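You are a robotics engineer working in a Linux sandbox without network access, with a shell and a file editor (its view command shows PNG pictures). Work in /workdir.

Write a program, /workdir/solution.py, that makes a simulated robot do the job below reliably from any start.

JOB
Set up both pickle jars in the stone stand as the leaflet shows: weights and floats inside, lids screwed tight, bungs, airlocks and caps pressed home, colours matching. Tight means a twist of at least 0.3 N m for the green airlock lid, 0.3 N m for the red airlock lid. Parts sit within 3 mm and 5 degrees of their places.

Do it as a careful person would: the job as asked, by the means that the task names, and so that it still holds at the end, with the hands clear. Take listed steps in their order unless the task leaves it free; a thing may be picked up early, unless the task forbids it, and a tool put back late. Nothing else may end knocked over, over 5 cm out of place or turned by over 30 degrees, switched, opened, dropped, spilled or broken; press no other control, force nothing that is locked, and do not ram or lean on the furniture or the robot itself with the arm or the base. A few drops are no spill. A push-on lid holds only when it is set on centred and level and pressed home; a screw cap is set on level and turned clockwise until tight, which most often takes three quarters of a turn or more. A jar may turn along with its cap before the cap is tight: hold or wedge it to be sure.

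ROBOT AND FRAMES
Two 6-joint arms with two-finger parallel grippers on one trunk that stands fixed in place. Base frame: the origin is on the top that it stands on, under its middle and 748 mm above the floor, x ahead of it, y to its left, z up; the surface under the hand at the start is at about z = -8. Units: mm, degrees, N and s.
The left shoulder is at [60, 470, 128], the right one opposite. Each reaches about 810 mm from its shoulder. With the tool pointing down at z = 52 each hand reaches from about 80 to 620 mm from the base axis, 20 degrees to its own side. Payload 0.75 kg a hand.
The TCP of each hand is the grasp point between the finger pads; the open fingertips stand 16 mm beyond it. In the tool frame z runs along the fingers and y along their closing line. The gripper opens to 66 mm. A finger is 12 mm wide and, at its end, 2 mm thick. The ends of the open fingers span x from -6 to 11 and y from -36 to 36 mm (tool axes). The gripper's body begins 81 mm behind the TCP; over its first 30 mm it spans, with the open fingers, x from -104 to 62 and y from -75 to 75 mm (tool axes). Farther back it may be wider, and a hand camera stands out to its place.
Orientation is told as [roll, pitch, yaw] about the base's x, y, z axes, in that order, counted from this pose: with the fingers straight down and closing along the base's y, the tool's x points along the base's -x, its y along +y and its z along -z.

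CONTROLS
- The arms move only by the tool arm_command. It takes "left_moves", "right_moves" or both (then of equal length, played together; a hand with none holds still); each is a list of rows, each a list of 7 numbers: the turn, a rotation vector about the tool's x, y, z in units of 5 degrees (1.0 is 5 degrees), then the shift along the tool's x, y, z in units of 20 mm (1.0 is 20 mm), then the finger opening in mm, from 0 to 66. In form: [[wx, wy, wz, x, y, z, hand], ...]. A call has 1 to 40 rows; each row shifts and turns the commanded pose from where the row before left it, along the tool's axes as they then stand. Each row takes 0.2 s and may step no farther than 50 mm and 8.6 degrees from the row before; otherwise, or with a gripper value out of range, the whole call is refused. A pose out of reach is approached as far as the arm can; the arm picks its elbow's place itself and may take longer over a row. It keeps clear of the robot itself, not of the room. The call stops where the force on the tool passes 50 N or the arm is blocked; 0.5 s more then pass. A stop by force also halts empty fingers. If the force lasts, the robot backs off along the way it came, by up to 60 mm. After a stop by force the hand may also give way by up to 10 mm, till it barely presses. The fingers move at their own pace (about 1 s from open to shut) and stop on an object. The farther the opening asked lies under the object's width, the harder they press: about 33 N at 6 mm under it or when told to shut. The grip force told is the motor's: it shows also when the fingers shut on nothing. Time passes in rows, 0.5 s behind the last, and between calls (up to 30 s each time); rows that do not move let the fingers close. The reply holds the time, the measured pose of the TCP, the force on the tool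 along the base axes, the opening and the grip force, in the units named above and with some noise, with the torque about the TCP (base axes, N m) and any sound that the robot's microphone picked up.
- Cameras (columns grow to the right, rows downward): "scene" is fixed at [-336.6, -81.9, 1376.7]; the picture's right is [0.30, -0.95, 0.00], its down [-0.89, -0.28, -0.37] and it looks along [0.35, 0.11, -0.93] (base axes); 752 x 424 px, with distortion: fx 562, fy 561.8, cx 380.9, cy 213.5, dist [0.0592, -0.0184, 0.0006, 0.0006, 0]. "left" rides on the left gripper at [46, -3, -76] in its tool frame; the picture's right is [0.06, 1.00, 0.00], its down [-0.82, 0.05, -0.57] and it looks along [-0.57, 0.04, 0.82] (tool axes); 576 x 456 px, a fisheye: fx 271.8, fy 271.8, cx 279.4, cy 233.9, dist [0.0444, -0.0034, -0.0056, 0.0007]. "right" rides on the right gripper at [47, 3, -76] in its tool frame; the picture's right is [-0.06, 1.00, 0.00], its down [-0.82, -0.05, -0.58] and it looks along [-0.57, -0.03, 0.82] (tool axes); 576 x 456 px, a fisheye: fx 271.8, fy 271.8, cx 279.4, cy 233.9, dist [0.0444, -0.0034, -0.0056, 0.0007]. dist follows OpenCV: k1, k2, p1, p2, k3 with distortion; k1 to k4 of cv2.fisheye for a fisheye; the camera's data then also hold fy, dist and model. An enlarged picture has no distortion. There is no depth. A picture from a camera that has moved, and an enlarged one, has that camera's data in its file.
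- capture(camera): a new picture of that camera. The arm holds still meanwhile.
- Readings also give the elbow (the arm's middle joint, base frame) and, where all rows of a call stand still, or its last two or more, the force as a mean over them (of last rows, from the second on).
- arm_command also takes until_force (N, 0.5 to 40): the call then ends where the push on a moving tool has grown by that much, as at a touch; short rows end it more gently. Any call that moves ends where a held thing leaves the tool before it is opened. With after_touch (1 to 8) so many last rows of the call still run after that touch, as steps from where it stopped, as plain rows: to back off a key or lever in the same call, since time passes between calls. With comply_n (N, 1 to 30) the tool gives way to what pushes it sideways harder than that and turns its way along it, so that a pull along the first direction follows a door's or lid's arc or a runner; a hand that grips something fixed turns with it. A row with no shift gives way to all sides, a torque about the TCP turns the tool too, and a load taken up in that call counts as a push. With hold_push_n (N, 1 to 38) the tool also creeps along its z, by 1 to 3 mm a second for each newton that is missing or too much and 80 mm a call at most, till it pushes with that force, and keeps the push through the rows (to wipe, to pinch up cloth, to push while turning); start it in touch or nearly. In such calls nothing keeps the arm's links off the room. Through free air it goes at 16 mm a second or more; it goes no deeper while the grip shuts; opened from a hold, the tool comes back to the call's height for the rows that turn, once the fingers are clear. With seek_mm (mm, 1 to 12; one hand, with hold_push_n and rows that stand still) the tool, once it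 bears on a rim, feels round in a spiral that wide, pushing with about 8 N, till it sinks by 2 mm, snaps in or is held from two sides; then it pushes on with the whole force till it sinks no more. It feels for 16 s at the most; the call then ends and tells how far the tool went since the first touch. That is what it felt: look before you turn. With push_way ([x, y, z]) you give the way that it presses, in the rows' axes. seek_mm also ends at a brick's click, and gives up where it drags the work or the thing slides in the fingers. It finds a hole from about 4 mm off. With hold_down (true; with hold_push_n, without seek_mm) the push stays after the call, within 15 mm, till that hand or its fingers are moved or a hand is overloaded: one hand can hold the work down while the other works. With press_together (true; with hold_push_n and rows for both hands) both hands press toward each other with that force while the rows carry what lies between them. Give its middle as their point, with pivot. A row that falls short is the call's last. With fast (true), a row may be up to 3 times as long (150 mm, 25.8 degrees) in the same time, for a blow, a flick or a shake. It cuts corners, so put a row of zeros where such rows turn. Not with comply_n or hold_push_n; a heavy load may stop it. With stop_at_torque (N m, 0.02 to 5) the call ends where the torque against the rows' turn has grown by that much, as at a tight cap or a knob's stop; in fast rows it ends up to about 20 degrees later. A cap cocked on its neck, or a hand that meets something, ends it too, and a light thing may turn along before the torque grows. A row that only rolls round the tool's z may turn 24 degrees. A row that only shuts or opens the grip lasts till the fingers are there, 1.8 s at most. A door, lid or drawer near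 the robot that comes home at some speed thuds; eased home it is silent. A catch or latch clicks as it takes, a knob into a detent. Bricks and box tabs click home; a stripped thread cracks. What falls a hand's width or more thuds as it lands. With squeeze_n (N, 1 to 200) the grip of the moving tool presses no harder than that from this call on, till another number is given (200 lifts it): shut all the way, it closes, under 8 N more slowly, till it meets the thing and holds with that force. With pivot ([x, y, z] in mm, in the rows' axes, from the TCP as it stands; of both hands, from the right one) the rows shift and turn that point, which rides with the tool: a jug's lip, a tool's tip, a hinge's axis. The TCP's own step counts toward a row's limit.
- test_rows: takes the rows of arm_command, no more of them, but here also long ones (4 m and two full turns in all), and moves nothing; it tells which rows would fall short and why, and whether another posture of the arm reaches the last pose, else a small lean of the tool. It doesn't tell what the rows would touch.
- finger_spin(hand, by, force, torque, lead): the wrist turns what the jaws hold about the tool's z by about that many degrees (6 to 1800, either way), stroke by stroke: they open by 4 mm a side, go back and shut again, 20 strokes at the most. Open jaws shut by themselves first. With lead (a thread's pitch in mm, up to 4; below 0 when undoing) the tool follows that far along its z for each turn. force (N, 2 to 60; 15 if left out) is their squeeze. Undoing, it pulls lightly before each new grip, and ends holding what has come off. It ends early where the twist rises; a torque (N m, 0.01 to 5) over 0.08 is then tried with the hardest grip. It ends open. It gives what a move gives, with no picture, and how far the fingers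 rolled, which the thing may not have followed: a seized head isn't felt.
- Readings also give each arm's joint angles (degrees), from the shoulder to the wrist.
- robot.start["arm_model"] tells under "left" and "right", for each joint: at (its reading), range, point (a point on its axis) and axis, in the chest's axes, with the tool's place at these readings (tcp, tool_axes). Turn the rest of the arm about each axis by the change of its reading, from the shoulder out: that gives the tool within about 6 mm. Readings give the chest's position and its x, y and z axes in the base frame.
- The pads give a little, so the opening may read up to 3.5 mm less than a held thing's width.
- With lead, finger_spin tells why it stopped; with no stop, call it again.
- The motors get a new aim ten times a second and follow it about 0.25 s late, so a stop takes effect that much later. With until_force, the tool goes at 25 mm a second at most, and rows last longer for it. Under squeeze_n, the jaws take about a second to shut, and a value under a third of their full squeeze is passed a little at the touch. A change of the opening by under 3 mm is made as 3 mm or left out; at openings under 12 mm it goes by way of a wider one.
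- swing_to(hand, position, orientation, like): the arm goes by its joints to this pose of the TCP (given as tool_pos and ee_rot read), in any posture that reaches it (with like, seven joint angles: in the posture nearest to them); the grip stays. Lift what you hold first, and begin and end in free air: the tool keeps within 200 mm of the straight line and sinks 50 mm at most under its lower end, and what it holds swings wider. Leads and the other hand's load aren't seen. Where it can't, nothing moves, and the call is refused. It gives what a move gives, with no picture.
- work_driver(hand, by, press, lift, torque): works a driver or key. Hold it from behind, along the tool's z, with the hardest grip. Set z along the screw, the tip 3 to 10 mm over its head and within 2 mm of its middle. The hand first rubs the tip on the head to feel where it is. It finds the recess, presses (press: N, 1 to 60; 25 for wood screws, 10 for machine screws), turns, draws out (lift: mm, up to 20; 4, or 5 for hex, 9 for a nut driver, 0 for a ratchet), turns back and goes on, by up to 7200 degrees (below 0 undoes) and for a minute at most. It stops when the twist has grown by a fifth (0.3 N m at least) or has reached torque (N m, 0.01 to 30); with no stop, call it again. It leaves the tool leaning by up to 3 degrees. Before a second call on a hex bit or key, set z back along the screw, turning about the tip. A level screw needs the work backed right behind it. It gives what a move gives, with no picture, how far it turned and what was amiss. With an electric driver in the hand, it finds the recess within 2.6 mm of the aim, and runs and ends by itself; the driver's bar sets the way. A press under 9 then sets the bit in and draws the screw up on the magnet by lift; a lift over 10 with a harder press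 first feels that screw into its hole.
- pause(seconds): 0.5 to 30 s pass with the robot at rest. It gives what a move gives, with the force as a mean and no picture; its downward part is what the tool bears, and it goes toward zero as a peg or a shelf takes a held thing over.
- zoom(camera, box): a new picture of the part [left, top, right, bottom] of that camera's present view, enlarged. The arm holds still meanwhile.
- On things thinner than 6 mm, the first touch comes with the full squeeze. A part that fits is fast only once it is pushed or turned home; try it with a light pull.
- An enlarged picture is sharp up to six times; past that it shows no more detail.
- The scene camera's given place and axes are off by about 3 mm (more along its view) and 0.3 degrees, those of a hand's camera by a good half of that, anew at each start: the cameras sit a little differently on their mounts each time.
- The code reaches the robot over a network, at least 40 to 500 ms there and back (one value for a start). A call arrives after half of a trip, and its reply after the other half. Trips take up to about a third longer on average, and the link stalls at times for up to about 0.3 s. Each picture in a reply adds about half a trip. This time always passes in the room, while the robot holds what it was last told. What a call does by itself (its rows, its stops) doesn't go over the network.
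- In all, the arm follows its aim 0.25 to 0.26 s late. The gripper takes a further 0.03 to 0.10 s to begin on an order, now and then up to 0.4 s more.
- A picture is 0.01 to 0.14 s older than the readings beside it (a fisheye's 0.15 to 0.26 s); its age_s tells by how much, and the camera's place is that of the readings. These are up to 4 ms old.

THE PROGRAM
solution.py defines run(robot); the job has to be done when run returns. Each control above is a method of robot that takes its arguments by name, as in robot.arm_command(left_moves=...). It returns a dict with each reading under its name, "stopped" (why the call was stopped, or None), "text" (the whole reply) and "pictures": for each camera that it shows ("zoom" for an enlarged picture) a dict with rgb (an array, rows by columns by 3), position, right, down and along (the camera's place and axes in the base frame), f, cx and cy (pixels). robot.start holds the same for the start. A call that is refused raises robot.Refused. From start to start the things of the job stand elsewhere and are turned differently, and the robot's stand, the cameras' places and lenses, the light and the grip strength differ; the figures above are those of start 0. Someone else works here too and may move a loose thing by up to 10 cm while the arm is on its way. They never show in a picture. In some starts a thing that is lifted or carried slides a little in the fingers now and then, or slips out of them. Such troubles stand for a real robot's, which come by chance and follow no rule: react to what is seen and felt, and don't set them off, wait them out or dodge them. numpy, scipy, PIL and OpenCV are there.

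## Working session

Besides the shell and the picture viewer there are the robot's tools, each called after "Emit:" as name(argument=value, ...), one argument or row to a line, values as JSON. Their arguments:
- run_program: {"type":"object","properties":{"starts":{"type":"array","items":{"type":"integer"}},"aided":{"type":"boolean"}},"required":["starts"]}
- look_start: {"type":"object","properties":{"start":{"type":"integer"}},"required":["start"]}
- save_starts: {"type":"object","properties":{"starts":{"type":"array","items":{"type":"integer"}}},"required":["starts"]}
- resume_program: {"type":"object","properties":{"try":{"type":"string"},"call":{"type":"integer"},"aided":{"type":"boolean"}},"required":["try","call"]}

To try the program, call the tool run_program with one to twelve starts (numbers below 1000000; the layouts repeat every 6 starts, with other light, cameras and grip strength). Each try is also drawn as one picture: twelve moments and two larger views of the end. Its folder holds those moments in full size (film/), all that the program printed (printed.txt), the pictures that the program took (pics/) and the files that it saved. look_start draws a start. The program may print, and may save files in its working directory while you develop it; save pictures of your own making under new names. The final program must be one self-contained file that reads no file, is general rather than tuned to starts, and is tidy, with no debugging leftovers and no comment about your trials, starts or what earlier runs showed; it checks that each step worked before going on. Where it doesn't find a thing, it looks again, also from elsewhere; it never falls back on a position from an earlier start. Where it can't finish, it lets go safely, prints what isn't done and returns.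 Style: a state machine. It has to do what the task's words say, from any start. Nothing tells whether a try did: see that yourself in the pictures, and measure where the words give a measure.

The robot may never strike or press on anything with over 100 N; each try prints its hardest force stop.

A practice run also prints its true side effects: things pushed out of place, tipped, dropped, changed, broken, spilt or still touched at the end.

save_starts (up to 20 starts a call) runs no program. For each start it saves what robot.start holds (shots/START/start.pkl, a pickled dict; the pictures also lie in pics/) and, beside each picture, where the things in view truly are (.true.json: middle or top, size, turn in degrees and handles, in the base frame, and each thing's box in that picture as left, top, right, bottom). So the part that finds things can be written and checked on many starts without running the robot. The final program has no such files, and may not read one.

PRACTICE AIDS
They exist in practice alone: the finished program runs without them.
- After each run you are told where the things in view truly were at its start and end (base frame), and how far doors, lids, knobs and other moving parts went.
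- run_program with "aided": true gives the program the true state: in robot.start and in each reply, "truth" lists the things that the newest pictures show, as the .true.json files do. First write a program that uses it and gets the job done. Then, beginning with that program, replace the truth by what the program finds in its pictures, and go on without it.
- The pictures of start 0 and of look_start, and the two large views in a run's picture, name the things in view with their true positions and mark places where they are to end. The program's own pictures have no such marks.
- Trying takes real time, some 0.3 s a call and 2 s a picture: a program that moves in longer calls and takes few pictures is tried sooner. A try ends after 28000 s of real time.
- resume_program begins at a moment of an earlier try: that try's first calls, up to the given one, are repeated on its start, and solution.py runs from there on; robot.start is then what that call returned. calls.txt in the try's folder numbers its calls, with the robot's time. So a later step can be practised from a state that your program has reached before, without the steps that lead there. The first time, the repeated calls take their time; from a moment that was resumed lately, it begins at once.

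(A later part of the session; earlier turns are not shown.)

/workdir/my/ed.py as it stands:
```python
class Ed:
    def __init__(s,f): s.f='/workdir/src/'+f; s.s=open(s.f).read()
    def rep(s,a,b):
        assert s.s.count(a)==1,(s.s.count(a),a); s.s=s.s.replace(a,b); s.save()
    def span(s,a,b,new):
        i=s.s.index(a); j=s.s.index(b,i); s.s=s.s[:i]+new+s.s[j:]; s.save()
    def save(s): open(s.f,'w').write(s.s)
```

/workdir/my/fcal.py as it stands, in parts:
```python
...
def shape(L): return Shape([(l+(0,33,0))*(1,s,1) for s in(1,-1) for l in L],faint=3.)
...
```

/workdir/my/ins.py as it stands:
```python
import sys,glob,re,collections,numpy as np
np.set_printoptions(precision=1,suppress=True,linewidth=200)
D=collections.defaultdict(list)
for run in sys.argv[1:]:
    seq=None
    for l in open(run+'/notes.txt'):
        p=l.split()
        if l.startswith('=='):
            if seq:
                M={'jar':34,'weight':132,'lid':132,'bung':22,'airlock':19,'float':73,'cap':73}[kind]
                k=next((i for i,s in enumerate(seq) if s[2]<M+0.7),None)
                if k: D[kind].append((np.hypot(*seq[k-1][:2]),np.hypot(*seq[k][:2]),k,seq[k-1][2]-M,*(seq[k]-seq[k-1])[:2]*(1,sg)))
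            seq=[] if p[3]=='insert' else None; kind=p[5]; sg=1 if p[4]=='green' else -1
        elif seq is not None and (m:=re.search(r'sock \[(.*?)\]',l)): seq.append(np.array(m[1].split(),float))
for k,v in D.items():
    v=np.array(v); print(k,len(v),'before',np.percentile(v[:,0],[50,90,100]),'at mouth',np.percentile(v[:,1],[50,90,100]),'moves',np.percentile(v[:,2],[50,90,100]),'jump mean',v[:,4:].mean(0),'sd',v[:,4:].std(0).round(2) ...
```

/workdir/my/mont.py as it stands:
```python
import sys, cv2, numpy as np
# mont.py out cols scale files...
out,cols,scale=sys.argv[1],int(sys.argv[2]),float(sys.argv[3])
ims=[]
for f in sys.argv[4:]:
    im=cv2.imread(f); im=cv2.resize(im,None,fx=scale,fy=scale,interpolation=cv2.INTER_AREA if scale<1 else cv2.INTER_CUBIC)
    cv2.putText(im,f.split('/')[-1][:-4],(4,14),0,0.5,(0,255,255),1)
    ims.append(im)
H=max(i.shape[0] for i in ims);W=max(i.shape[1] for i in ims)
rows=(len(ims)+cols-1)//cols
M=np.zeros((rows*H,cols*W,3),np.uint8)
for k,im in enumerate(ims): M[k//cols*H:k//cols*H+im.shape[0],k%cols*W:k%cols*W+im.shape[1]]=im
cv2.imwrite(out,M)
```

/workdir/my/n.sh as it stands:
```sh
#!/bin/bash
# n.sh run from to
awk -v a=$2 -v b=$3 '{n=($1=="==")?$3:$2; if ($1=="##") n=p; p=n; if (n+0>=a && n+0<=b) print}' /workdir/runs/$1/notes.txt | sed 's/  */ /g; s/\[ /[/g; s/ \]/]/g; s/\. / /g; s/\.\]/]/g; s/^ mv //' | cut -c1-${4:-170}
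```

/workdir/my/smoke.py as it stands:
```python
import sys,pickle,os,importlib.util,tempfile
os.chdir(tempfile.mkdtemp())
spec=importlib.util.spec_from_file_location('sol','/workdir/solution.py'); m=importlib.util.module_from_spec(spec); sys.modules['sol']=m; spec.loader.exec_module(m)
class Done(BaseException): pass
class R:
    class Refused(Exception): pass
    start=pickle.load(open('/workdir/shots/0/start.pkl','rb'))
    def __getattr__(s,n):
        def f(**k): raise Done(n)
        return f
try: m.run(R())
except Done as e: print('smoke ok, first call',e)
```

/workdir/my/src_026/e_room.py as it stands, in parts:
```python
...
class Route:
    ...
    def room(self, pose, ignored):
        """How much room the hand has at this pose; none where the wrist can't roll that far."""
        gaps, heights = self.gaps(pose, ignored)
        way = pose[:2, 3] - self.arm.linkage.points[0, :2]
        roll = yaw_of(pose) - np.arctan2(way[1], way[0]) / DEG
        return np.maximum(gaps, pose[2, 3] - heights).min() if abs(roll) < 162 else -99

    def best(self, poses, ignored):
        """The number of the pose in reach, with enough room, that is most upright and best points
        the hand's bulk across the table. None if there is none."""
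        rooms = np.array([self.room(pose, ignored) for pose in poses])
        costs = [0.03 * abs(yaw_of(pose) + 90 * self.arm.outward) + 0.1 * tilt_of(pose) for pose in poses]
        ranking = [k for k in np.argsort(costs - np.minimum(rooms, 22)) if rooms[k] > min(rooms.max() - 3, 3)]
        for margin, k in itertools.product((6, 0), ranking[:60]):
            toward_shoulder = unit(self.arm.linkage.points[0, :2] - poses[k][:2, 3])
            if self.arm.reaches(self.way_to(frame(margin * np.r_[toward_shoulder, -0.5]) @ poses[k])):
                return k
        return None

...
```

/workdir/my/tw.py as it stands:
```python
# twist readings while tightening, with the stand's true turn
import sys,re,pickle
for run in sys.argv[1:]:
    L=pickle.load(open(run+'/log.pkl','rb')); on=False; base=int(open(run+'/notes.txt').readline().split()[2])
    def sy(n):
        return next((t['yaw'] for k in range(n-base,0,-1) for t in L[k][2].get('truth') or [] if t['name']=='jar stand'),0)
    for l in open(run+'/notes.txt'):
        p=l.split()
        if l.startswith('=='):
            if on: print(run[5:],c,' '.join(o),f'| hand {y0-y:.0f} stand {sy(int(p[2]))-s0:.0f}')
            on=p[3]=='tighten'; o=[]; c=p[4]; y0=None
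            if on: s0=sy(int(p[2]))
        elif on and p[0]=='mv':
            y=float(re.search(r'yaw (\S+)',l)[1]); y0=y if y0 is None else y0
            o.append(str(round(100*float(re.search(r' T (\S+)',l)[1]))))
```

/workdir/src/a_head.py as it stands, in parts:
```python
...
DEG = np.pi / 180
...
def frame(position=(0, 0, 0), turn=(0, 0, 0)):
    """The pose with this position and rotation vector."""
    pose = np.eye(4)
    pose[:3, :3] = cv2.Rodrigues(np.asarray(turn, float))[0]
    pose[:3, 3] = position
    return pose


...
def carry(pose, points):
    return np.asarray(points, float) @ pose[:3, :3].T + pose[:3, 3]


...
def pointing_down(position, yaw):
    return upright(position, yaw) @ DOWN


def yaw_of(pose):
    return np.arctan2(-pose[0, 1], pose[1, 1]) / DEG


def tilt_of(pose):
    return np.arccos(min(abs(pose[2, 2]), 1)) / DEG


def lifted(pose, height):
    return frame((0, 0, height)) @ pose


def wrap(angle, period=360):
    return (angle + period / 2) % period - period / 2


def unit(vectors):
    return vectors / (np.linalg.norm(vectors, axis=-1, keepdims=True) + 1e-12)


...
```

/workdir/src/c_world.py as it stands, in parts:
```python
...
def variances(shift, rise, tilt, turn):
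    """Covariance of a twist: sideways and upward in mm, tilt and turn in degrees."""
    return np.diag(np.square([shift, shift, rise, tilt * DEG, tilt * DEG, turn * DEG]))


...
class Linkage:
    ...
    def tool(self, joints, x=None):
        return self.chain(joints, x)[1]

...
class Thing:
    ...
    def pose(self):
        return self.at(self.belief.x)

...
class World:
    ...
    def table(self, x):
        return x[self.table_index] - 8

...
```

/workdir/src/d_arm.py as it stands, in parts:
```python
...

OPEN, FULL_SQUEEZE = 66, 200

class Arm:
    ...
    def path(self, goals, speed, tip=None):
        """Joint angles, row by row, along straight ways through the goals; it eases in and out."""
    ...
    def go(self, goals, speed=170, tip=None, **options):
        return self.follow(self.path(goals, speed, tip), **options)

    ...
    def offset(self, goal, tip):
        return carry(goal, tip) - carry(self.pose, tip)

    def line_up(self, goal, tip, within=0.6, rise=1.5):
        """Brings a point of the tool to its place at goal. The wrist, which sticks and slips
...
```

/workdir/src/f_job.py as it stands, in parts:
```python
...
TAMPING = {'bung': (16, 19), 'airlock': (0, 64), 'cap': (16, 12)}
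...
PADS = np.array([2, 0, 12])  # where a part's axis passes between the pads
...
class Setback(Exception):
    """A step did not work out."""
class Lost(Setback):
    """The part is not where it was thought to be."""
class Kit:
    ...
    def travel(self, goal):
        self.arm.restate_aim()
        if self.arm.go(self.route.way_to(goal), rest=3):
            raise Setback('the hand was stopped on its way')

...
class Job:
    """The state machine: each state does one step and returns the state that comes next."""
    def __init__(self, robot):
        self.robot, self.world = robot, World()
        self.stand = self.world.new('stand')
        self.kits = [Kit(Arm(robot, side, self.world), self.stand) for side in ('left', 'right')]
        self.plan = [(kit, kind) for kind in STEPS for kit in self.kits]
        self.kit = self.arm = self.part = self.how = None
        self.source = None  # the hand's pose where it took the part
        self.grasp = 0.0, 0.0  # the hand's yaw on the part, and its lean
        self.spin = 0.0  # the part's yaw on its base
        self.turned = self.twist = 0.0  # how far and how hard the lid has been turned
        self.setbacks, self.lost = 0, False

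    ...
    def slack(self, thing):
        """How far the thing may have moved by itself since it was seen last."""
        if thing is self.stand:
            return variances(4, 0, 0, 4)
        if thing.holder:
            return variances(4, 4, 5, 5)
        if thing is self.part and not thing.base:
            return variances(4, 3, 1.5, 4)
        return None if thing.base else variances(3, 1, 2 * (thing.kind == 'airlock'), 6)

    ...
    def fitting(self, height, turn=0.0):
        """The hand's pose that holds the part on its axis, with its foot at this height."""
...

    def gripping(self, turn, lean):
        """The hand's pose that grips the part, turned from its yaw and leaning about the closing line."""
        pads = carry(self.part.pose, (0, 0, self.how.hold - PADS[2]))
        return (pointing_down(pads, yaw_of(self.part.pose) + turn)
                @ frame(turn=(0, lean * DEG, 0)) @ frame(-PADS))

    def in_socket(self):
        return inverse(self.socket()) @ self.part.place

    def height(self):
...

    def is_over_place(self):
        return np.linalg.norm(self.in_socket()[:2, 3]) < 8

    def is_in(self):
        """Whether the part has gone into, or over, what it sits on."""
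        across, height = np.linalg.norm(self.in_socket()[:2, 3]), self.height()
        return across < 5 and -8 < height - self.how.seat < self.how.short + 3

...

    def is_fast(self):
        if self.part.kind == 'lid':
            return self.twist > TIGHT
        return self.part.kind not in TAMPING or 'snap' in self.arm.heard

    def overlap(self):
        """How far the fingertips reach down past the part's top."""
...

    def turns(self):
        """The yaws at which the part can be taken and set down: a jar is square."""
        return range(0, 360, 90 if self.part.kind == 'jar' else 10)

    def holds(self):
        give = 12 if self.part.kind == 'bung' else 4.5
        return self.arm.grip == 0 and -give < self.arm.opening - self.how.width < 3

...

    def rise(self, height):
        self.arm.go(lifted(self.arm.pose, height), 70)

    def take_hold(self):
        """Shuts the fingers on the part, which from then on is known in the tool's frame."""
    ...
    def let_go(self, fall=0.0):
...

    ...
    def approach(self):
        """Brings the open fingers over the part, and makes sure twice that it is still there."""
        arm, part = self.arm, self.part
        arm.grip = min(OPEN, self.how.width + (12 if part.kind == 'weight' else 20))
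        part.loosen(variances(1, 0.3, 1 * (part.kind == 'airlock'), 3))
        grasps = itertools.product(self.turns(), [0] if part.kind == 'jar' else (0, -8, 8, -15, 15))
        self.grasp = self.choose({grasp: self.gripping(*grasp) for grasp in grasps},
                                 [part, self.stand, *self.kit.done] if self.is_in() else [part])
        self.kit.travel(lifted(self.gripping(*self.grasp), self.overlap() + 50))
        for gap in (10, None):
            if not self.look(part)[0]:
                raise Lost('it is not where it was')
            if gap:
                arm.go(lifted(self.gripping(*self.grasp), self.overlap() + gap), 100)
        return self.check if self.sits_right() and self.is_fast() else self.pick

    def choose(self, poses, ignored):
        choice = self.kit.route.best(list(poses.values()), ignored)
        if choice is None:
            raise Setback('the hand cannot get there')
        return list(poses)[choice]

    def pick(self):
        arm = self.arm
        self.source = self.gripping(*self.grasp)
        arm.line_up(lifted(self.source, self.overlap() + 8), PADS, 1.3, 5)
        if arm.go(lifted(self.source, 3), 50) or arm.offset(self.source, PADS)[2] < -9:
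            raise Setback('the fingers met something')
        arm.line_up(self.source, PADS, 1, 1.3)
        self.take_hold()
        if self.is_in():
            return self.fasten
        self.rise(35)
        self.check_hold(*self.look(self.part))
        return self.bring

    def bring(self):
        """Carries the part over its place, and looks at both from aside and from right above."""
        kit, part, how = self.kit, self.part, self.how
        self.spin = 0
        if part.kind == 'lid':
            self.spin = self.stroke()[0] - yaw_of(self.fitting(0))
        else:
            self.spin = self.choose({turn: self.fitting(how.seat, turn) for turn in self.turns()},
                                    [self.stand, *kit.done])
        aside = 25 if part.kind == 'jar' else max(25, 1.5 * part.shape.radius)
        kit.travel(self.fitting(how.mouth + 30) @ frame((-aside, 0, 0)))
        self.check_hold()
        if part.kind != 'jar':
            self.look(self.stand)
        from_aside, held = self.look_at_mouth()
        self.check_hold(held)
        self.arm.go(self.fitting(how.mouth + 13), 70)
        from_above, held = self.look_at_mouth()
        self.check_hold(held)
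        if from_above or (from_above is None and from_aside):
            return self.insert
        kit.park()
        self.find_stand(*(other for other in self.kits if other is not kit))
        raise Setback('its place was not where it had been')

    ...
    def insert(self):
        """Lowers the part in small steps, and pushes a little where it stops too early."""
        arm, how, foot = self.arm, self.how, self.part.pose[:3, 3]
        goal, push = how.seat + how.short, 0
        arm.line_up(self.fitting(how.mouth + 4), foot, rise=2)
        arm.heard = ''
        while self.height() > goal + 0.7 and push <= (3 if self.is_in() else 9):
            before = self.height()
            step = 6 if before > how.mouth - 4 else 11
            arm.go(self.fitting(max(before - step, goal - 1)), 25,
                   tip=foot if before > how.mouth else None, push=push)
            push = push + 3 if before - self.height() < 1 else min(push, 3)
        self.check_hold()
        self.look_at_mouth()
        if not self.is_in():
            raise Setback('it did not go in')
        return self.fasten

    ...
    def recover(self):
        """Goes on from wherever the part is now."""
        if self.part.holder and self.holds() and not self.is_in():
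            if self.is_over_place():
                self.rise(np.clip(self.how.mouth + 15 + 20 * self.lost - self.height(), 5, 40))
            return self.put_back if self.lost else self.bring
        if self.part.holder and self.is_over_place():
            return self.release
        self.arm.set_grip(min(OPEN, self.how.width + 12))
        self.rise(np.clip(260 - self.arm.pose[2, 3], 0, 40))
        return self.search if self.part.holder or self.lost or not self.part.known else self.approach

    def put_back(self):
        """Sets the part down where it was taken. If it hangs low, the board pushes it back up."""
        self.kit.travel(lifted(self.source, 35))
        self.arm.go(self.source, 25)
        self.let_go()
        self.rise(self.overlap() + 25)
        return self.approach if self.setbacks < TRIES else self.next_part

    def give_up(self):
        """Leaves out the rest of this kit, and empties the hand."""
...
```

```bash
cd /workdir && python3 - <<'E'
import sys; sys.path.insert(0,'my')
from ed import Ed
e=Ed('f_job.py')
e.rep('''    def is_over_place(self):
        return np.linalg.norm(self.in_socket()[:2, 3]) < 8
''','''    def off_axis(self):
        return np.linalg.norm(self.in_socket()[:2, 3])
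''')
e.span("        across, height = np.linalg.norm(self.in_socket()","    def is_fast(",'''        return self.off_axis() < 5 and -8 < self.height() - self.how.seat < self.how.short + 3

    def sits_right(self):
        return (self.off_axis() < 3 and abs(self.height() - self.how.seat) < 3
                and tilt_of(self.in_socket()) < 5)

''')
e.rep("            if self.is_over_place():","            if self.off_axis() < 60:")
e.rep("self.part.holder and self.is_over_place():","self.part.holder and self.off_axis() < 8:")
e.rep("        self.arm.go(self.source, 25)\n","        self.arm.line_up(lifted(self.source, 32), PADS, 1, 4)\n        self.arm.go(self.source, 25)\n")
E
cat > my/resume.txt <<'E'
RESUME='/workdir/runs/026_start38/state_29.pkl'
STOP=lambda job,name: name=='next_part' and job.part.kind=='weight'
E
my/build.sh my/full.py
```

```text
(no output)
```

Emit:
resume_program(
  try="026_start38",
  call=29,
  aided=true,
)

```text
start 38: the program ran to its end; ended at 228 s after 105 calls; force stops 0; side effects: none; picture: runs/027_start38/film.png
truly, at the start (base frame, mm): jar stand middle [164.0, 13.0, 10.0], turned -69.0 degrees; green tomato jar middle [236.0, 210.0, 69.0], turned -91.0 degrees; pickle weight middle [243.0, 320.0, 16.0], turned -91.0 degrees; airlock float middle [47.0, 270.0, 20.0], turned -91.0 degrees; red pepper jar middle [211.0, -168.0, 69.0], turned -94.0 degrees; pickle weight middle [208.0, -278.0, 16.0], turned -94.0 degrees; airlock float middle [17.0, -211.0, 20.0], turned -94.0 degrees; green airlock lid middle [141.0, 211.0, 14.0], turned -91.0 degrees; green bung middle [61.0, 207.0, 14.0], turned -91.0 degrees; green airlock middle [153.0, 326.0, 42.0], turned -91.0 degrees; green airlock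 cap middle [63.0, 333.0, 9.0], turned -91.0 degrees; red airlock lid middle [117.0, -160.0, 14.0], turned -94.0 degrees; red bung middle [37.0, -149.0, 14.0], turned -94.0 degrees; red airlock middle [118.0, -276.0, 42.0], turned -94.0 degrees; red airlock cap middle [27.0, -275.0, 9.0], turned -94.0 degrees; checked towel middle [288.0, -589.0, 15.0], its own corners [[260.0, -579.0, -6.0], [386.0, -541.0, -6.0], [389.0, -631.0, -6.0], [138.0, -678.0, -6.0]], 23% lying open
truly, at the end (base frame, mm): jar stand middle [164.0, 12.0, 10.0], turned -69.0 degrees; green tomato jar middle [146.0, 61.0, 71.0], turned -69.0 degrees; pickle weight middle [146.0, 60.0, 120.0], turned -134.0 degrees; airlock float middle [47.0, 270.0, 20.0], turned -91.0 degrees; red pepper jar middle [183.0, -36.0, 71.0], turned -69.0 degrees; pickle weight middle [208.0, -278.0, 16.0], turned -94.0 degrees; airlock float middle [17.0, -211.0, 20.0], turned -94.0 degrees; green airlock lid middle [141.0, 211.0, 14.0], turned -91.0 degrees; green bung middle [61.0, 207.0, 14.0], turned -91.0 degrees; green airlock middle [153.0, 326.0, 42.0], turned -91.0 degrees; green airlock cap middle [63.0, 333.0, 9.0], turned -91.0 degrees; red airlock lid middle [117.0, -160.0, 14.0], turned -94.0 degrees; red bung middle [37.0, -149.0, 14.0], turned -94.0 degrees; red airlock middle [118.0, -276.0, 42.0], turned -94.0 degrees; red airlock cap middle [27.0, -275.0, 9.0], turned -94.0 degrees; pepper board middle [117.0, -215.0, 8.0], turned -94.0 degrees
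```

```bash
cd /workdir && my/n.sh 027_start38 32 72 135
```

```text
32 l 2 [237.9 207.7 96.5] yaw -91 F [-0 -2 4] T 0.02 op 66.1 [236 210 69 -91 0] 
33 l 2 [239.2 209 94.3] yaw -90 F [-2 2 1] T -0.02 op 66.1 [236 210 69 -91 0] 
34 l 3 [239.5 208 96.9] yaw -91 F [3 -6 -1] T -0.02 op 66.1 [236 210 69 -91 0] 
35 l 0 [239.1 207.8 97] yaw -91 F [3 -2 -1] T -0.01 op 57.7 [236 210 69 -91 0] 
36 l 4 [241 206.6 134] yaw -91 F [1 -2 -9] T -0.04 op 49.6 [237 210 74 -90 1] 
 look 37 jar:T 0.17/0.89 s1.6
== call 37 recover green jar t 78.3
38 l 0 [241.6 206.3 137.4] yaw -91 F [-0 -1 -4] T 0.04 op 65.8 [237 211 69 -90 0] 
39 l 4 [242.8 204.5 182.7] yaw -90 F [-0 1 -5] T 0.01 op 65.8 [237 211 69 -90 0] 
== call 39 search green jar t 82.4
40 l 6 [215.4 165 273.8] yaw -90 F [-3 7 -6] T -0.05 op 65.8 [237 211 69 -90 0] 
42 l 6 [248.5 280.4 249.8] yaw -90 F [4 -5 4] T 0.00 op 65.8 [237 211 69 -90 0] 
== call 43 approach green jar t 89.2
45 l 5 [241.2 210 201.8] yaw -90 F [1 0 4] T 0.00 op 65.8 [237 211 69 -90 0] 
 look 46 jar:T 0.81/1.00 s0.8
47 l 3 [238.7 208.9 161.4] yaw -90 F [1 -1 4] T -0.05 op 65.8 [237 211 69 -90 0] 
 look 48 jar:T 0.82/1.00 s1.7
== call 48 pick green jar t 95.0
49 l 2 [238.6 209.1 159.8] yaw -90 F [0 -1 3] T -0.01 op 65.8 [237 211 69 -90 0] 
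50 l 1 [240.5 210.2 159.7] yaw -89 F [-0 -1 2] T -0.05 op 65.8 [237 211 69 -90 0] 
51 l 8 [239.3 209.5 99.1] yaw -90 F [0 -1 4] T 0.03 op 65.8 [237 211 69 -90 0] 
52 l 2 [239.9 210.7 93.9] yaw -89 F [-0 -0 4] T 0.01 op 65.8 [237 211 69 -90 0] 
53 l 2 [239.5 210.4 95] yaw -90 F [4 -5 -0] T 0.03 op 65.8 [237 211 69 -90 0] 
54 l 0 [239.4 210.4 95.2] yaw -90 F [2 -3 -0] T -0.03 op 57.7 [236 211 69 -91 0] 
55 l 4 [240.2 210.1 129.7] yaw -90 F [-1 0 -12] T -0.06 op 57.7 [237 211 103 -90 0] 
 look 56 jar:T 0.63/1.00 s0.9
== call 56 bring green jar t 108.1
58 l 8 [157.8 38.1 147.5] yaw -69 F [-2 11 -8] T -0.05 op 57.7 [155 39 121 -69 0] 
 look 59 stand:T 1.00/0.30 s0.7 jar:T 0.51/1.00 s1.5
60 l 4 sock [0.2 1.4 45.3] tilt 0.2 yaw -68 F [3 -9 -4] T -0.02 op 57.7 [145 63 103 -69 0] 
 look 61 stand:T 0.98/0.14 s0.7 jar:T 0.54/1.00 s1.5
== call 61 insert green jar t 114.9
62 l 2 sock [0.1 -0.2 37.5] tilt 0.0 yaw -68 F [0 -1 -1] T 0.03 op 57.7 [146 61 95 -69 0] 
63 l 2 sock [0.9 -1.7 32.3] tilt 0.4 yaw -68 F [-2 8 -5] T 0.00 op 57.7 [146 59 90 -69 0] 
64 l 3 sock [0.1 -0.2 25.9] tilt 0.1 yaw -68 F [2 -11 -4] T 0.01 op 57.7 [145 61 83 -69 0] 
65 l 4 sock [0 0.1 14.6] tilt 0.1 yaw -68 F [1 -2 -2] T -0.02 op 57.7 [145 61 72 -69 0] 
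66 l 2 sock [0.1 -0.6 14] tilt 0.1 yaw -68 F [-0 -2 10] T -0.03 op 57.7 [145 61 71 -69 0] 
67 l 2 sock [0.2 -1.3 14.1] tilt 0.4 yaw -68 F [1 -2 11] T 0.01 op 57.7 [145 61 71 -69 1] 
 look 68 stand:T 0.95/0.35 s1.0 jar:T 0.56/0.90 s1.3
== call 68 fasten green jar t 125.6
== call 68 release green jar t 125.6
69 l 0 [148.4 60.3 96.4] yaw -68 F [0 -2 3] T 0.00 op 66.1 [145 61 71 -69 0] 
70 l 8 [150.5 60 177.7] yaw -68 F [1 1 -5] T -0.03 op 66.1 [145 61 71 -69 0] 
== call 70 check green jar t 130.3
 look 71 stand:T 0.96/0.69 s0.8
 look 72 jar:T 0.78/0.90 s0.1
== call 72 next_part green jar t 130.3
## placed green jar [0.3 0.1 1.1] tilt 0.5 setbacks 1
```

```bash
cd /workdir && python3 - <<'E'
import sys; sys.path.insert(0,'my')
from ed import Ed
e=Ed('f_job.py')
e.span("    def holds(self):","    def rise(",'''    def carries(self):
        """Whether the part hangs in the fingers, however badly."""
        return self.part.holder and self.arm.opening > SHUT and not self.is_in()

    def check_hold(self, seen=None):
        """seen is what a picture tells of the part in the hand; a bung is squeezed out of shape."""
        soft, excess = self.part.kind == 'bung', self.arm.opening - self.how.width
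        if self.arm.opening <= SHUT:
            raise Lost('it is not between the fingers')
        if excess > 3 or excess < (-12 if soft else -4.5) or (seen is False and not soft):
            raise Lost('it sits wrongly between the fingers')

''')
e.rep("        if self.part.holder and self.holds() and not self.is_in():\n            if self.off","        if self.carries():\n            if self.off")
e.rep("        if self.part.holder and self.holds() and not self.is_in():\n            return","        if self.carries():\n            return")
e.span("    def put_back(self):","        self.let_go()\n        self.rise(self.overlap() + 25)\n        return self.approach if",'''    def put_back(self):
        """Lowers the part where it was taken, step by step until it stands, and lets it go."""
        arm, before = self.arm, np.inf
        self.kit.travel(lifted(self.source, 35))
        arm.line_up(lifted(self.source, 32), PADS, 1, 4)
        while 1.5 < (above := -arm.offset(self.source, PADS)[2]) < before - 2:
            arm.go(lifted(self.source, max(above - 6, 0)), 25, push=0)
            before = above
''')
e.rep('''            step = 6 if before > how.mouth - 4 else 11
            arm.go(self.fitting(max(before - step, goal - 1)), 25,
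                   tip=foot if before > how.mouth else None, push=push)
''','''            step = 6 if before > how.mouth - 4 else 11
            tip = foot if before > how.mouth and self.part.kind != 'jar' else None
            arm.go(self.fitting(max(before - step, goal - 1)), 25, tip, push=push)
''')
e=Ed('d_arm.py')
e.rep("OPEN, FULL_SQUEEZE = 66, 200","OPEN, SHUT, FULL_SQUEEZE = 66, 4, 200")
E
grep -n "holds()" src/*.py
cat > my/resume.txt <<'E'
_ch=Job.check_hold; _cnt={}
def _check(j,seen=None):
    _ch(j,seen)
    if seen is not None:
        k=str(j.part); _cnt[k]=_cnt.get(k,0)+1
        if _cnt[k]==(1 if 'green' in k else 3): raise Lost('forced')
Job.check_hold=_check
E
my/build.sh my/full.py; python3 my/smoke.py; rm -rf __pycache__
```

```text
smoke ok, first call arm_command
```

Emit:
run_program(
  starts=[45,47],
  aided=true,
)

```text
start 45: the program ran to its end; ended at 1072 s after 711 calls; force stops 0; side effects: none; picture: runs/028_start45/film.png
truly, at the start (base frame, mm): jar stand middle [223.0, -15.0, 11.0], turned -93.0 degrees; green tomato jar middle [262.0, 217.0, 70.0], turned -86.0 degrees; pickle weight middle [259.0, 327.0, 17.0], turned -86.0 degrees; airlock float middle [69.0, 261.0, 21.0], turned -86.0 degrees; red pepper jar middle [215.0, -189.0, 70.0], turned -88.0 degrees; pickle weight middle [224.0, -299.0, 17.0], turned -88.0 degrees; airlock float middle [27.0, -255.0, 21.0], turned -88.0 degrees; green airlock lid middle [168.0, 210.0, 15.0], turned -86.0 degrees; green bung middle [88.0, 199.0, 15.0], turned -86.0 degrees; green airlock middle [169.0, 325.0, 43.0], turned -86.0 degrees; green airlock cap middle [79.0, 325.0, 10.0], turned -86.0 degrees; red airlock lid middle [120.0, -193.0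, 15.0], turned -88.0 degrees; red bung middle [40.0, -191.0, 15.0], turned -88.0 degrees; red airlock middle [135.0, -307.0, 43.0], turned -88.0 degrees; red airlock cap middle [45.0, -317.0, 10.0], turned -88.0 degrees; pickling leaflet middle [438.0, -36.0, 127.0], turned -101.0 degrees
truly, at the end (base frame, mm): jar stand middle [216.0, -11.0, 11.0], turned -102.0 degrees; green tomato jar middle [226.0, 40.0, 72.0], turned -103.0 degrees; red pepper jar middle [205.0, -62.0, 72.0], turned -104.0 degrees; pickle weight middle [206.0, -61.0, 121.0], turned -67.0 degrees; airlock float middle [27.0, -255.0, 21.0], turned -88.0 degrees; green airlock lid middle [226.0, 40.0, 136.0], turned -36.0 degrees; green bung middle [226.0, 40.0, 149.0], turned -89.0 degrees; green airlock middle [226.0, 40.0, 177.0], turned -83.0 degrees; green airlock cap middle [226.0, 40.0, 211.0], turned -87.0 degrees; red airlock lid middle [205.0, -62.0, 136.0], turned -45.0 degrees; red bung middle [40.0, -192.0, 19.0], turned -90.0 degrees; red airlock middle [135.0, -308.0, 43.0], turned -88.0 degrees; red airlock cap middle [45.0, -317.0, 10.0], turned -88.0 degrees; pepper board middle [127.0, -248.0, 9.0], turned -88.0 degrees; tomato board middle [168.0, 266.0, 9.0], turned -86.0 degrees; checked towel middle [304.0, -599.0, 16.0], its own corners [[277.0, -590.0, -5.0], [401.0, -549.0, -5.0], [406.0, -639.0, -5.0], [156.0, -691.0, -5.0]], 23% lying open
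Not done: red bung, red airlock, red float, red cap

start 47: the program ran to its end; ended at 1322 s after 784 calls; force stops 0; side effects: none; picture: runs/028_start47/film.png
truly, at the start (base frame, mm): jar stand middle [130.0, -1.0, 11.0], turned -101.0 degrees; green tomato jar middle [227.0, 190.0, 70.0], turned -89.0 degrees; pickle weight middle [231.0, 300.0, 17.0], turned -89.0 degrees; airlock float middle [37.0, 245.0, 21.0], turned -89.0 degrees; red pepper jar middle [210.0, -191.0, 70.0], turned -100.0 degrees; pickle weight middle [197.0, -300.0, 17.0], turned -100.0 degrees; airlock float middle [13.0, -216.0, 21.0], turned -100.0 degrees; green airlock lid middle [133.0, 188.0, 15.0], turned -89.0 degrees; green bung middle [53.0, 182.0, 15.0], turned -89.0 degrees; green airlock middle [141.0, 304.0, 43.0], turned -89.0 degrees; green airlock cap middle [51.0, 308.0, 10.0], turned -89.0 degrees; red airlock lid middle [116.0, -175.0, 15.0], turned -100.0 degrees; red bung middle [38.0, -157.0, 15.0], turned -100.0 degrees; red airlock middle [107.0, -290.0, 43.0], turned -100.0 degrees; red airlock cap middle [17.0, -281.0, 10.0], turned -100.0 degrees; pickling leaflet middle [432.0, -45.0, 127.0], turned -94.0 degrees
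truly, at the end (base frame, mm): jar stand middle [130.0, -1.0, 11.0], turned -101.0 degrees; green tomato jar middle [140.0, 49.0, 72.0], turned -103.0 degrees; pickle weight middle [140.0, 50.0, 121.0], turned -127.0 degrees; airlock float middle [36.0, 246.0, 21.0], turned -89.0 degrees; red pepper jar middle [119.0, -52.0, 72.0], turned -101.0 degrees; pickle weight middle [120.0, -50.0, 121.0], turned -57.0 degrees; airlock float middle [13.0, -218.0, 21.0], turned -99.0 degrees; green airlock lid middle [140.0, 49.0, 135.0], turned 170.0 degrees; green bung middle [140.0, 49.0, 149.0], turned -112.0 degrees; green airlock middle [170.0, 372.0, 11.0], turned 77.0 degrees; green airlock cap middle [50.0, 309.0, 10.0], turned -89.0 degrees; red airlock lid middle [119.0, -52.0, 135.0], turned -108.0 degrees; red bung middle [119.0, -52.0, 149.0], turned -163.0 degrees; red airlock middle [101.0, -256.0, 25.0], turned 44.0 degrees; red airlock cap middle [18.0, -283.0, 10.0], turned -99.0 degrees; tomato board middle [136.0, 244.0, 9.0], turned -89.0 degrees
Not done: green airlock, green float, green cap, red airlock, red float, red cap
```

```bash
cd /workdir && for s in 45 47; do grep -A1 '^!!' runs/028_start$s/notes.txt | grep -v '^--' | paste - - | grep -v forced | cut -c1-110; done; python3 my/tw.py runs/028_*; python3 my/ins.py runs/028_* | cut -c1-150; grep '== call.*put_back.*\(bung\|airlock\)' runs/028_*/notes.txt; for s in 45 47; do grep -A9 '== call.* pick ' runs/028_start$s/notes.txt | grep look | awk '{printf "%s %s; ", $3,$4}' | sed 's/stand[^;]*; //g'; echo; done
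```

```text
!! red lid: it is not where it was	## SETBACK 330
!! red bung: it is not where it was	## SETBACK 515
!! red bung: it is not where it was	## SETBACK 524
!! red bung: it is not where it was	## SETBACK 533
!! red bung: it is not where it was	## SETBACK 542
!! red bung: it is not where it was	## SETBACK 551
!! Not done: red bung, red airlock, red float, red cap	
!! green airlock: it is not where it was	## SETBACK 586
!! green airlock: it is not to be seen standing upright	## SETBACK 606
!! green airlock: it is not to be seen standing upright	## SETBACK 626
!! green airlock: it is not to be seen standing upright	## SETBACK 646
!! green airlock: it is not to be seen standing upright	## SETBACK 666
!! red airlock: it is not where it was	## SETBACK 702
!! red airlock: it is not to be seen standing upright	## SETBACK 722
!! red airlock: it is not to be seen standing upright	## SETBACK 742
!! red airlock: it is not to be seen standing upright	## SETBACK 762
!! red airlock: it is not to be seen standing upright	## SETBACK 782
!! Not done: green airlock, green float, green cap, red airlock, red float, red cap	
028_start45 green 6 11 10 29 29 39 34 38 41 45 48 49 47 56 57 51 54 53 53 58 57 57 13 | hand 54 stand -8
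028_start45 red 7 12 9 26 27 30 32 32 33 39 38 43 46 44 46 46 47 63 13 | hand 48 stand -1
028_start47 green 7 6 13 23 26 24 24 28 31 34 33 36 35 32 72 9 | hand 43 stand 0
028_start47 red -2 3 1 0 3 2 12 23 19 19 27 25 29 28 29 27 31 66 6 | hand -36 stand 0
jar 4 before [0.3 1.7 2.3] at mouth [0.6 1.2 1.4] moves [3.  6.4 7. ] jump mean [ 0.3 -0.8] sd [0.4 1.1]
weight 4 before [0.5 1.1 1.3] at mouth [0.6 0.7 0.8] moves [6.5 7.  7. ] jump mean [-0.3 -0.1] sd [0.4 1. ]
lid 4 before [0.3 0.4 0.4] at mouth [0.6 0.7 0.7] moves [2.5 4.7 5. ] jump mean [ 0.1 -0. ] sd [0.2 0.4]
bung 3 before [0.4 0.7 0.7] at mouth [0.6 0.6 0.6] moves [3.  3.8 4. ] jump mean [0.2 0.1] sd [0.3 0.3]
airlock 1 before [0.2 0.2 0.2] at mouth [0.5 0.5 0.5] moves [3. 3. 3.] jump mean [ 0.4 -0.6] sd [0. 0.]
float 1 before [0.4 0.4 0.4] at mouth [0.6 0.6 0.6] moves [1. 1. 1.] jump mean [0.4 0.3] sd [0. 0.]
cap 1 before [0.1 0.1 0.1] at mouth [0.9 0.9 0.9] moves [2. 2. 2.] jump mean [ 0.8 -0.3] sd [0. 0.]
runs/028_start45/notes.txt:== call 442 put_back green bung t 724.5
runs/028_start45/notes.txt:== call 501 put_back red bung t 800.4
runs/028_start45/notes.txt:== call 563 put_back green airlock t 882.8
runs/028_start47/notes.txt:== call 448 put_back green bung t 790.3
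runs/028_start47/notes.txt:== call 511 put_back red bung t 884.7
runs/028_start47/notes.txt:== call 575 put_back green airlock t 978.4
runs/028_start47/notes.txt:== call 688 put_back red airlock t 1158.8
jar:T 0.59/1.00; jar:T 0.54/1.00; jar:T 0.55/1.00; jar:T 0.63/1.00; weight:T 0.81/0.67; weight:T 0.84/0.66; weight:T 0.82/0.66; weight:T 0.83/0.67; lid:T 0.73/0.98; lid:T 0.75/0.97; lid:T 0.75/0.98; lid:T 0.72/0.97; bung:F 0.48/0.65; bung:T 0.48/0.64; lid:T 0.95/0.94; bung:T 0.48/0.64; lid:T 0.93/0.95; airlock:T 0.86/1.00; airlock:T 0.86/0.99; float:T 0.88/0.79; float:T 0.89/0.77; airlock:T 0.95/1.00; cap:T 0.86/0.95; cap:T 0.87/0.95; 
jar:T 0.59/1.00; jar:T 0.62/1.00; jar:T 0.61/1.00; jar:T 0.60/1.00; weight:T 0.79/0.67; weight:T 0.83/0.68; weight:T 0.87/0.67; lid:T 0.74/0.98; lid:T 0.79/0.98; lid:T 0.77/0.97; jar:T 0.50/0.79; lid:T 0.76/0.97; jar:T 0.72/0.81; bung:T 0.81/0.67; lid:T 0.92/0.96; bung:T 0.84/0.64; airlock:T 0.86/0.97; airlock:T 0.93/0.95; 
```

```bash
cd /workdir && my/n.sh 028_start47 571 586 110 | grep -v '=='; echo; my/n.sh 028_start45 506 524 110 | grep -v '=='; python3 my/mont.py my/m.png 3 0.6 runs/028_start47/v575*.jpg runs/028_start45/v515*.jpg runs/028_start45/v524*.jpg
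```

```text
571 l 3 [141.1 305.4 74.8] yaw -90 F [3 -8 -1] T 0.01 op 52.7 [140 304 43 -89 0] 
572 l 2 [140.7 307 71.9] yaw -90 F [0 -1 4] T 0.00 op 52.7 [140 304 43 -89 0] 
573 l 0 [140.4 307.8 71.5] yaw -90 F [-1 -1 2] T 0.04 op 32.0 [141 304 43 -89 0] 
574 l 4 [139.8 308.8 106.7] yaw -90 F [-0 -1 -6] T -0.01 op 32.0 [140 305 78 -89 0] 
 look 575 airlock:T 0.86/0.97 s0.7
576 l 1 [139.4 307.2 107.2] yaw -91 F [3 -6 1] T -0.01 op 32.0 [140 302 78 -90 1] 
577 l 2 [140.8 306.4 104.8] yaw -90 F [-3 5 -0] T -0.06 op 32.0 [141 302 76 -90 0] 
578 l 2 [140 306.4 100.5] yaw -90 F [4 -6 2] T -0.04 op 32.0 [140 302 72 -90 1] 
579 l 2 [140.2 306.2 95.2] yaw -90 F [-0 -0 4] T 0.00 op 32.0 [141 301 66 -89 1] 
580 l 2 [139.9 306.8 89.8] yaw -90 F [1 -1 5] T 0.00 op 32.0 [140 302 61 -90 1] 
581 l 2 [140.8 303.8 88.7] yaw -90 F [-1 -2 23] T 0.01 op 32.0 [141 300 61 -90 3] 
582 l 0 [140.6 303.6 88.8] yaw -90 F [0 1 -1] T 0.02 op 45.2 [169 378 11 76 91] 
583 l 5 [140 305.3 137] yaw -91 F [1 -0 -6] T 0.02 op 45.2 [170 372 11 77 90] 
585 l 2 [139.1 301.4 162.4] yaw -90 F [-3 5 -4] T 0.01 op 53.1 [170 372 11 77 90] 
 look 586 airlock:F 0.13/1.00 s2.2 c0.0

506 r 2 [42.3 -189.3 43.1] yaw 90 F [1 2 5] T -0.02 op 23.4 [39 -189 27 -89 1] 
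507 r 2 [42.9 -188.6 38.3] yaw 90 F [-1 1 8] T 0.04 op 23.4 [39 -189 22 -89 1] 
508 r 2 [42.7 -188.4 36.7] yaw 90 F [-1 -3 16] T 0.00 op 23.4 [39 -189 21 -90 2] 
509 r 0 [42.7 -189.9 32.4] yaw 90 F [-0 -0 3] T -0.02 op 37.4 [40 -192 19 -90 21] 
510 r 4 [43.5 -187.7 67.2] yaw 90 F [-0 -0 -5] T 0.01 op 37.4 [40 -192 19 -90 21] 
512 r 2 [42.1 -186.5 95.1] yaw 89 F [1 0 -6] T 0.00 op 45.4 [40 -192 19 -90 21] 
 look 513 bung:T 0.69/1.00 s4.3
514 r 3 [42 -191.5 55.5] yaw 90 F [1 0 3] T 0.08 op 45.4 [40 -192 19 -90 21] 
 look 515 bung:F 0.46/1.00 s1.8 c1.0
516 r 0 [42 -191.7 55] yaw 90 F [-0 1 4] T -0.03 op 39.4 [40 -192 19 -90 21] 
517 r 4 [42.1 -191.4 94.8] yaw 90 F [-0 1 -5] T 0.00 op 36.5 [40 -192 19 -90 21] 
518 r 7 [31.7 -202.2 246.6] yaw 90 F [-0 3 -3] T 0.00 op 65.6 [40 -192 19 -90 21] 
520 r 5 [49.9 -290.3 220.6] yaw 90 F [1 6 4] T 0.03 op 65.6 [40 -192 19 -90 21] 
523 r 9 [42.4 -190.9 95.8] yaw 91 F [1 0 3] T 0.02 op 46.4 [40 -192 19 -90 21] 
 look 524 bung:F 0.48/1.00 s1.5 c1.0
```

View /workdir/my/m.png

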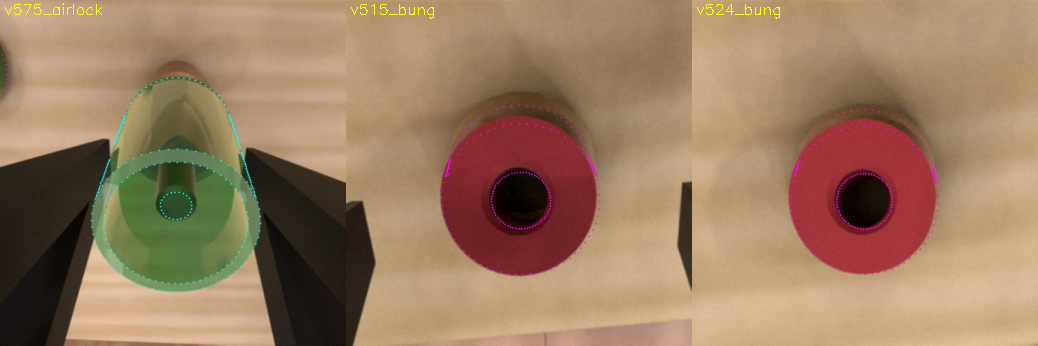

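```bash
cd /workdir && python3 - <<'E'
import sys; sys.path.insert(0,'my')
from ed import Ed
e=Ed('f_job.py')
e.rep("self.source = None  # the hand's pose where it took the part","self.source = None  # the arm's joint angles where it took the part")
e.span("    def pick(self):","        if self.is_in():\n            return self.fasten",'''    def pick(self):
        arm, goal = self.arm, self.gripping(*self.grasp)
        arm.line_up(drawn_back(goal, self.overlap() + 8), PADS, 1.3, 5)
        if arm.go(drawn_back(goal, 3), 50) or arm.offset(goal, PADS)[2] < -9:
            raise Setback('the fingers met something')
        arm.line_up(goal, PADS, 1, 1.3)
        self.take_hold()
        self.source = arm.joints
''')
e.span("        arm, before = self.arm, np.inf","            before = above",'''        arm, foot, before = self.arm, self.part.pose[:3, 3], np.inf
        goal = arm.linkage.tool(self.source, self.world.belief.x)
        self.kit.travel(lifted(goal, 35))
        arm.line_up(lifted(goal, 30), foot, rise=3)
        while 1.5 < (above := -arm.offset(goal, foot)[2]) < before - 2:
            arm.go(lifted(goal, max(above - 5, 0)), 25, push=0)
''')
e.span("        pads = carry(self.part.pose,","    def in_socket(",'''        pads = pointing_down((0, 0, self.how.hold - PADS[2]), turn)
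        return self.part.pose @ pads @ frame(turn=(0, lean * DEG, 0)) @ frame(-PADS)

''')
e.rep("            return variances(4, 3, 1.5, 4)","            return variances(4, 3, 7 if self.setbacks and thing.kind in TAMPING else 1.5, 4)")
e.rep('''        grasps = itertools.product(self.turns(), [0] if part.kind == 'jar' else (0, -8, 8, -15, 15))
        self.grasp = self.choose({grasp: self.gripping(*grasp) for grasp in grasps},
                                 [part, self.stand, *self.kit.done] if self.is_in() else [part])
        self.kit.travel(lifted(self.gripping(*self.grasp), self.overlap() + 50))
''','''        leans = [0] if part.kind == 'jar' else (0, -8, 8, -15, 15)
        self.grasp = self.choose(self.gripping, leans,
                                 [part, self.stand, *self.kit.done] if self.is_in() else [part])
        self.kit.travel(drawn_back(self.gripping(*self.grasp), self.overlap() + 50))
''')
e.rep("arm.go(lifted(self.gripping(*self.grasp), self.overlap() + gap), 100)","arm.go(drawn_back(self.gripping(*self.grasp), self.overlap() + gap), 100)")
e.span("    def choose(self, poses, ignored):","    def pick(",'''    def choose(self, pose_of, leans, ignored):
        """The turn and lean that give the hand its best pose; a jar is square and has few turns."""
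        options = list(itertools.product(range(0, 360, 90 if self.part.kind == 'jar' else 10), leans))
        choice = self.kit.route.best([pose_of(*option) for option in options],
                                     [0.1 * abs(lean) for _, lean in options], ignored)
        if choice is None:
            raise Setback('the hand cannot get there')
        return options[choice]

''')
e.span("    def turns(self):","    def carries(","")
e.rep('''            self.spin = self.choose({turn: self.fitting(how.seat, turn) for turn in self.turns()},
                                    [self.stand, *kit.done])
''','''            self.spin, _ = self.choose(lambda turn, _: self.fitting(how.seat, turn), [0],
                                       [self.stand, *kit.done])
''')
e=Ed('e_room.py')
e.span("    def best(self, poses, ignored):","        for margin, k in",'''    def best(self, poses, costs, ignored):
        """The number of the cheapest pose that is in reach and has enough room, or None.

        It is best to point the hand's bulk across the table.
        """
        rooms = np.array([self.room(pose, ignored) for pose in poses])
        askew = np.array([abs(yaw_of(pose) + 90 * self.arm.outward) for pose in poses])
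        ranking = [k for k in np.argsort(costs + 0.03 * askew - np.minimum(rooms, 22))
                   if rooms[k] > min(rooms.max() - 3, 3)]
''')
e=Ed('a_head.py')
e.span("def wrap(angle","def unit(",'''def drawn_back(pose, distance):
    """A pose of the tool, moved against the way that its fingers point."""
    return pose @ frame((0, 0, -distance))


''')
E
grep -n "wrap(\|turns()" src/*.py; cat > my/resume.txt <<'E'
_ch=Job.check_hold; _cnt={}
def _check(j,seen=None):
    _ch(j,seen)
    if seen is not None and j.part.kind in('bung','airlock'):
        k=str(j.part); _cnt[k]=_cnt.get(k,0)+1
        if _cnt[k]==(1 if 'green' in k else 3): raise Lost('forced')
Job.check_hold=_check
E
my/build.sh my/full.py; python3 my/smoke.py; rm -rf __pycache__; grep '== call.*next_part red lid' runs/028_*/notes.txt
```

```text
smoke ok, first call arm_command
runs/028_start45/notes.txt:== call 430 next_part red lid t 702.4
runs/028_start47/notes.txt:== call 431 next_part red lid t 760.1
```

Emit:
run_program(
  starts=[45,47],
  aided=true,
)

```text
start 45: the program ran to its end; ended at 946 s after 645 calls; force stops 0; side effects: none; picture: runs/029_start45/film.png
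truly, at the start (base frame, mm): jar stand middle [223.0, -15.0, 11.0], turned -93.0 degrees; green tomato jar middle [262.0, 217.0, 70.0], turned -86.0 degrees; pickle weight middle [259.0, 327.0, 17.0], turned -86.0 degrees; airlock float middle [69.0, 261.0, 21.0], turned -86.0 degrees; red pepper jar middle [215.0, -189.0, 70.0], turned -88.0 degrees; pickle weight middle [224.0, -299.0, 17.0], turned -88.0 degrees; airlock float middle [27.0, -255.0, 21.0], turned -88.0 degrees; green airlock lid middle [168.0, 210.0, 15.0], turned -86.0 degrees; green bung middle [88.0, 199.0, 15.0], turned -86.0 degrees; green airlock middle [169.0, 325.0, 43.0], turned -86.0 degrees; green airlock cap middle [79.0, 325.0, 10.0], turned -86.0 degrees; red airlock lid middle [120.0, -193.0, 15.0], turned -88.0 degrees; red bung middle [40.0, -191.0, 15.0], turned -88.0 degrees; red airlock middle [135.0, -307.0, 43.0], turned -88.0 degrees; red airlock cap middle [45.0, -317.0, 10.0], turned -88.0 degrees; pickling leaflet middle [438.0, -36.0, 127.0], turned -101.0 degrees
truly, at the end (base frame, mm): jar stand middle [225.0, -15.0, 11.0], turned -106.0 degrees; green tomato jar middle [240.0, 36.0, 72.0], turned -107.0 degrees; red pepper jar middle [209.0, -65.0, 72.0], turned -107.0 degrees; pickle weight middle [210.0, -64.0, 121.0], turned -163.0 degrees; airlock float middle [209.0, -66.0, 191.0], turned -86.0 degrees; green airlock lid middle [240.0, 36.0, 136.0], turned -37.0 degrees; green bung middle [240.0, 36.0, 149.0], turned -81.0 degrees; green airlock middle [240.0, 36.0, 177.0], turned -83.0 degrees; green airlock cap middle [240.0, 36.0, 211.0], turned -80.0 degrees; red airlock lid middle [209.0, -65.0, 136.0], turned 53.0 degrees; red bung middle [209.0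, -65.0, 149.0], turned -86.0 degrees; red airlock middle [209.0, -65.0, 177.0], turned -86.0 degrees; red airlock cap middle [209.0, -65.0, 211.0], turned -76.0 degrees; tomato board middle [169.0, 265.0, 9.0], turned -86.0 degrees; pepper board middle [127.0, -249.0, 9.0], turned -88.0 degrees; checked towel middle [304.0, -599.0, 16.0], its own corners [[277.0, -590.0, -5.0], [401.0, -549.0, -5.0], [406.0, -639.0, -5.0], [156.0, -691.0, -5.0]], 23% lying open
Both jars are set up.

start 47: the program ran to its end; ended at 1119 s after 682 calls; force stops 0; side effects: none; picture: runs/029_start47/film.png
truly, at the start (base frame, mm): jar stand middle [130.0, -1.0, 11.0], turned -101.0 degrees; green tomato jar middle [227.0, 190.0, 70.0], turned -89.0 degrees; pickle weight middle [231.0, 300.0, 17.0], turned -89.0 degrees; airlock float middle [37.0, 245.0, 21.0], turned -89.0 degrees; red pepper jar middle [210.0, -191.0, 70.0], turned -100.0 degrees; pickle weight middle [197.0, -300.0, 17.0], turned -100.0 degrees; airlock float middle [13.0, -216.0, 21.0], turned -100.0 degrees; green airlock lid middle [133.0, 188.0, 15.0], turned -89.0 degrees; green bung middle [53.0, 182.0, 15.0], turned -89.0 degrees; green airlock middle [141.0, 304.0, 43.0], turned -89.0 degrees; green airlock cap middle [51.0, 308.0, 10.0], turned -89.0 degrees; red airlock lid middle [116.0, -175.0, 15.0], turned -100.0 degrees; red bung middle [38.0, -157.0, 15.0], turned -100.0 degrees; red airlock middle [107.0, -290.0, 43.0], turned -100.0 degrees; red airlock cap middle [17.0, -281.0, 10.0], turned -100.0 degrees; pickling leaflet middle [432.0, -45.0, 127.0], turned -94.0 degrees
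truly, at the end (base frame, mm): jar stand middle [130.0, -1.0, 11.0], turned -101.0 degrees; green tomato jar middle [141.0, 49.0, 72.0], turned -102.0 degrees; pickle weight middle [141.0, 50.0, 121.0], turned -126.0 degrees; red pepper jar middle [120.0, -52.0, 72.0], turned -102.0 degrees; pickle weight middle [121.0, -52.0, 121.0], turned -148.0 degrees; airlock float middle [120.0, -51.0, 191.0], turned -104.0 degrees; green airlock lid middle [141.0, 49.0, 135.0], turned 72.0 degrees; green bung middle [141.0, 49.0, 149.0], turned -112.0 degrees; green airlock middle [141.0, 49.0, 177.0], turned -93.0 degrees; green airlock cap middle [141.0, 49.0, 211.0], turned -93.0 degrees; red airlock lid middle [120.0, -52.0, 135.0], turned -110.0 degrees; red bung middle [120.0, -52.0, 149.0], turned -167.0 degrees; red airlock middle [120.0, -52.0, 177.0], turned -101.0 degrees; red airlock cap middle [120.0, -52.0, 211.0], turned -102.0 degrees; tomato board middle [136.0, 245.0, 9.0], turned -89.0 degrees; pepper board middle [112.0, -231.0, 9.0], turned -100.0 degrees
Both jars are set up.
```

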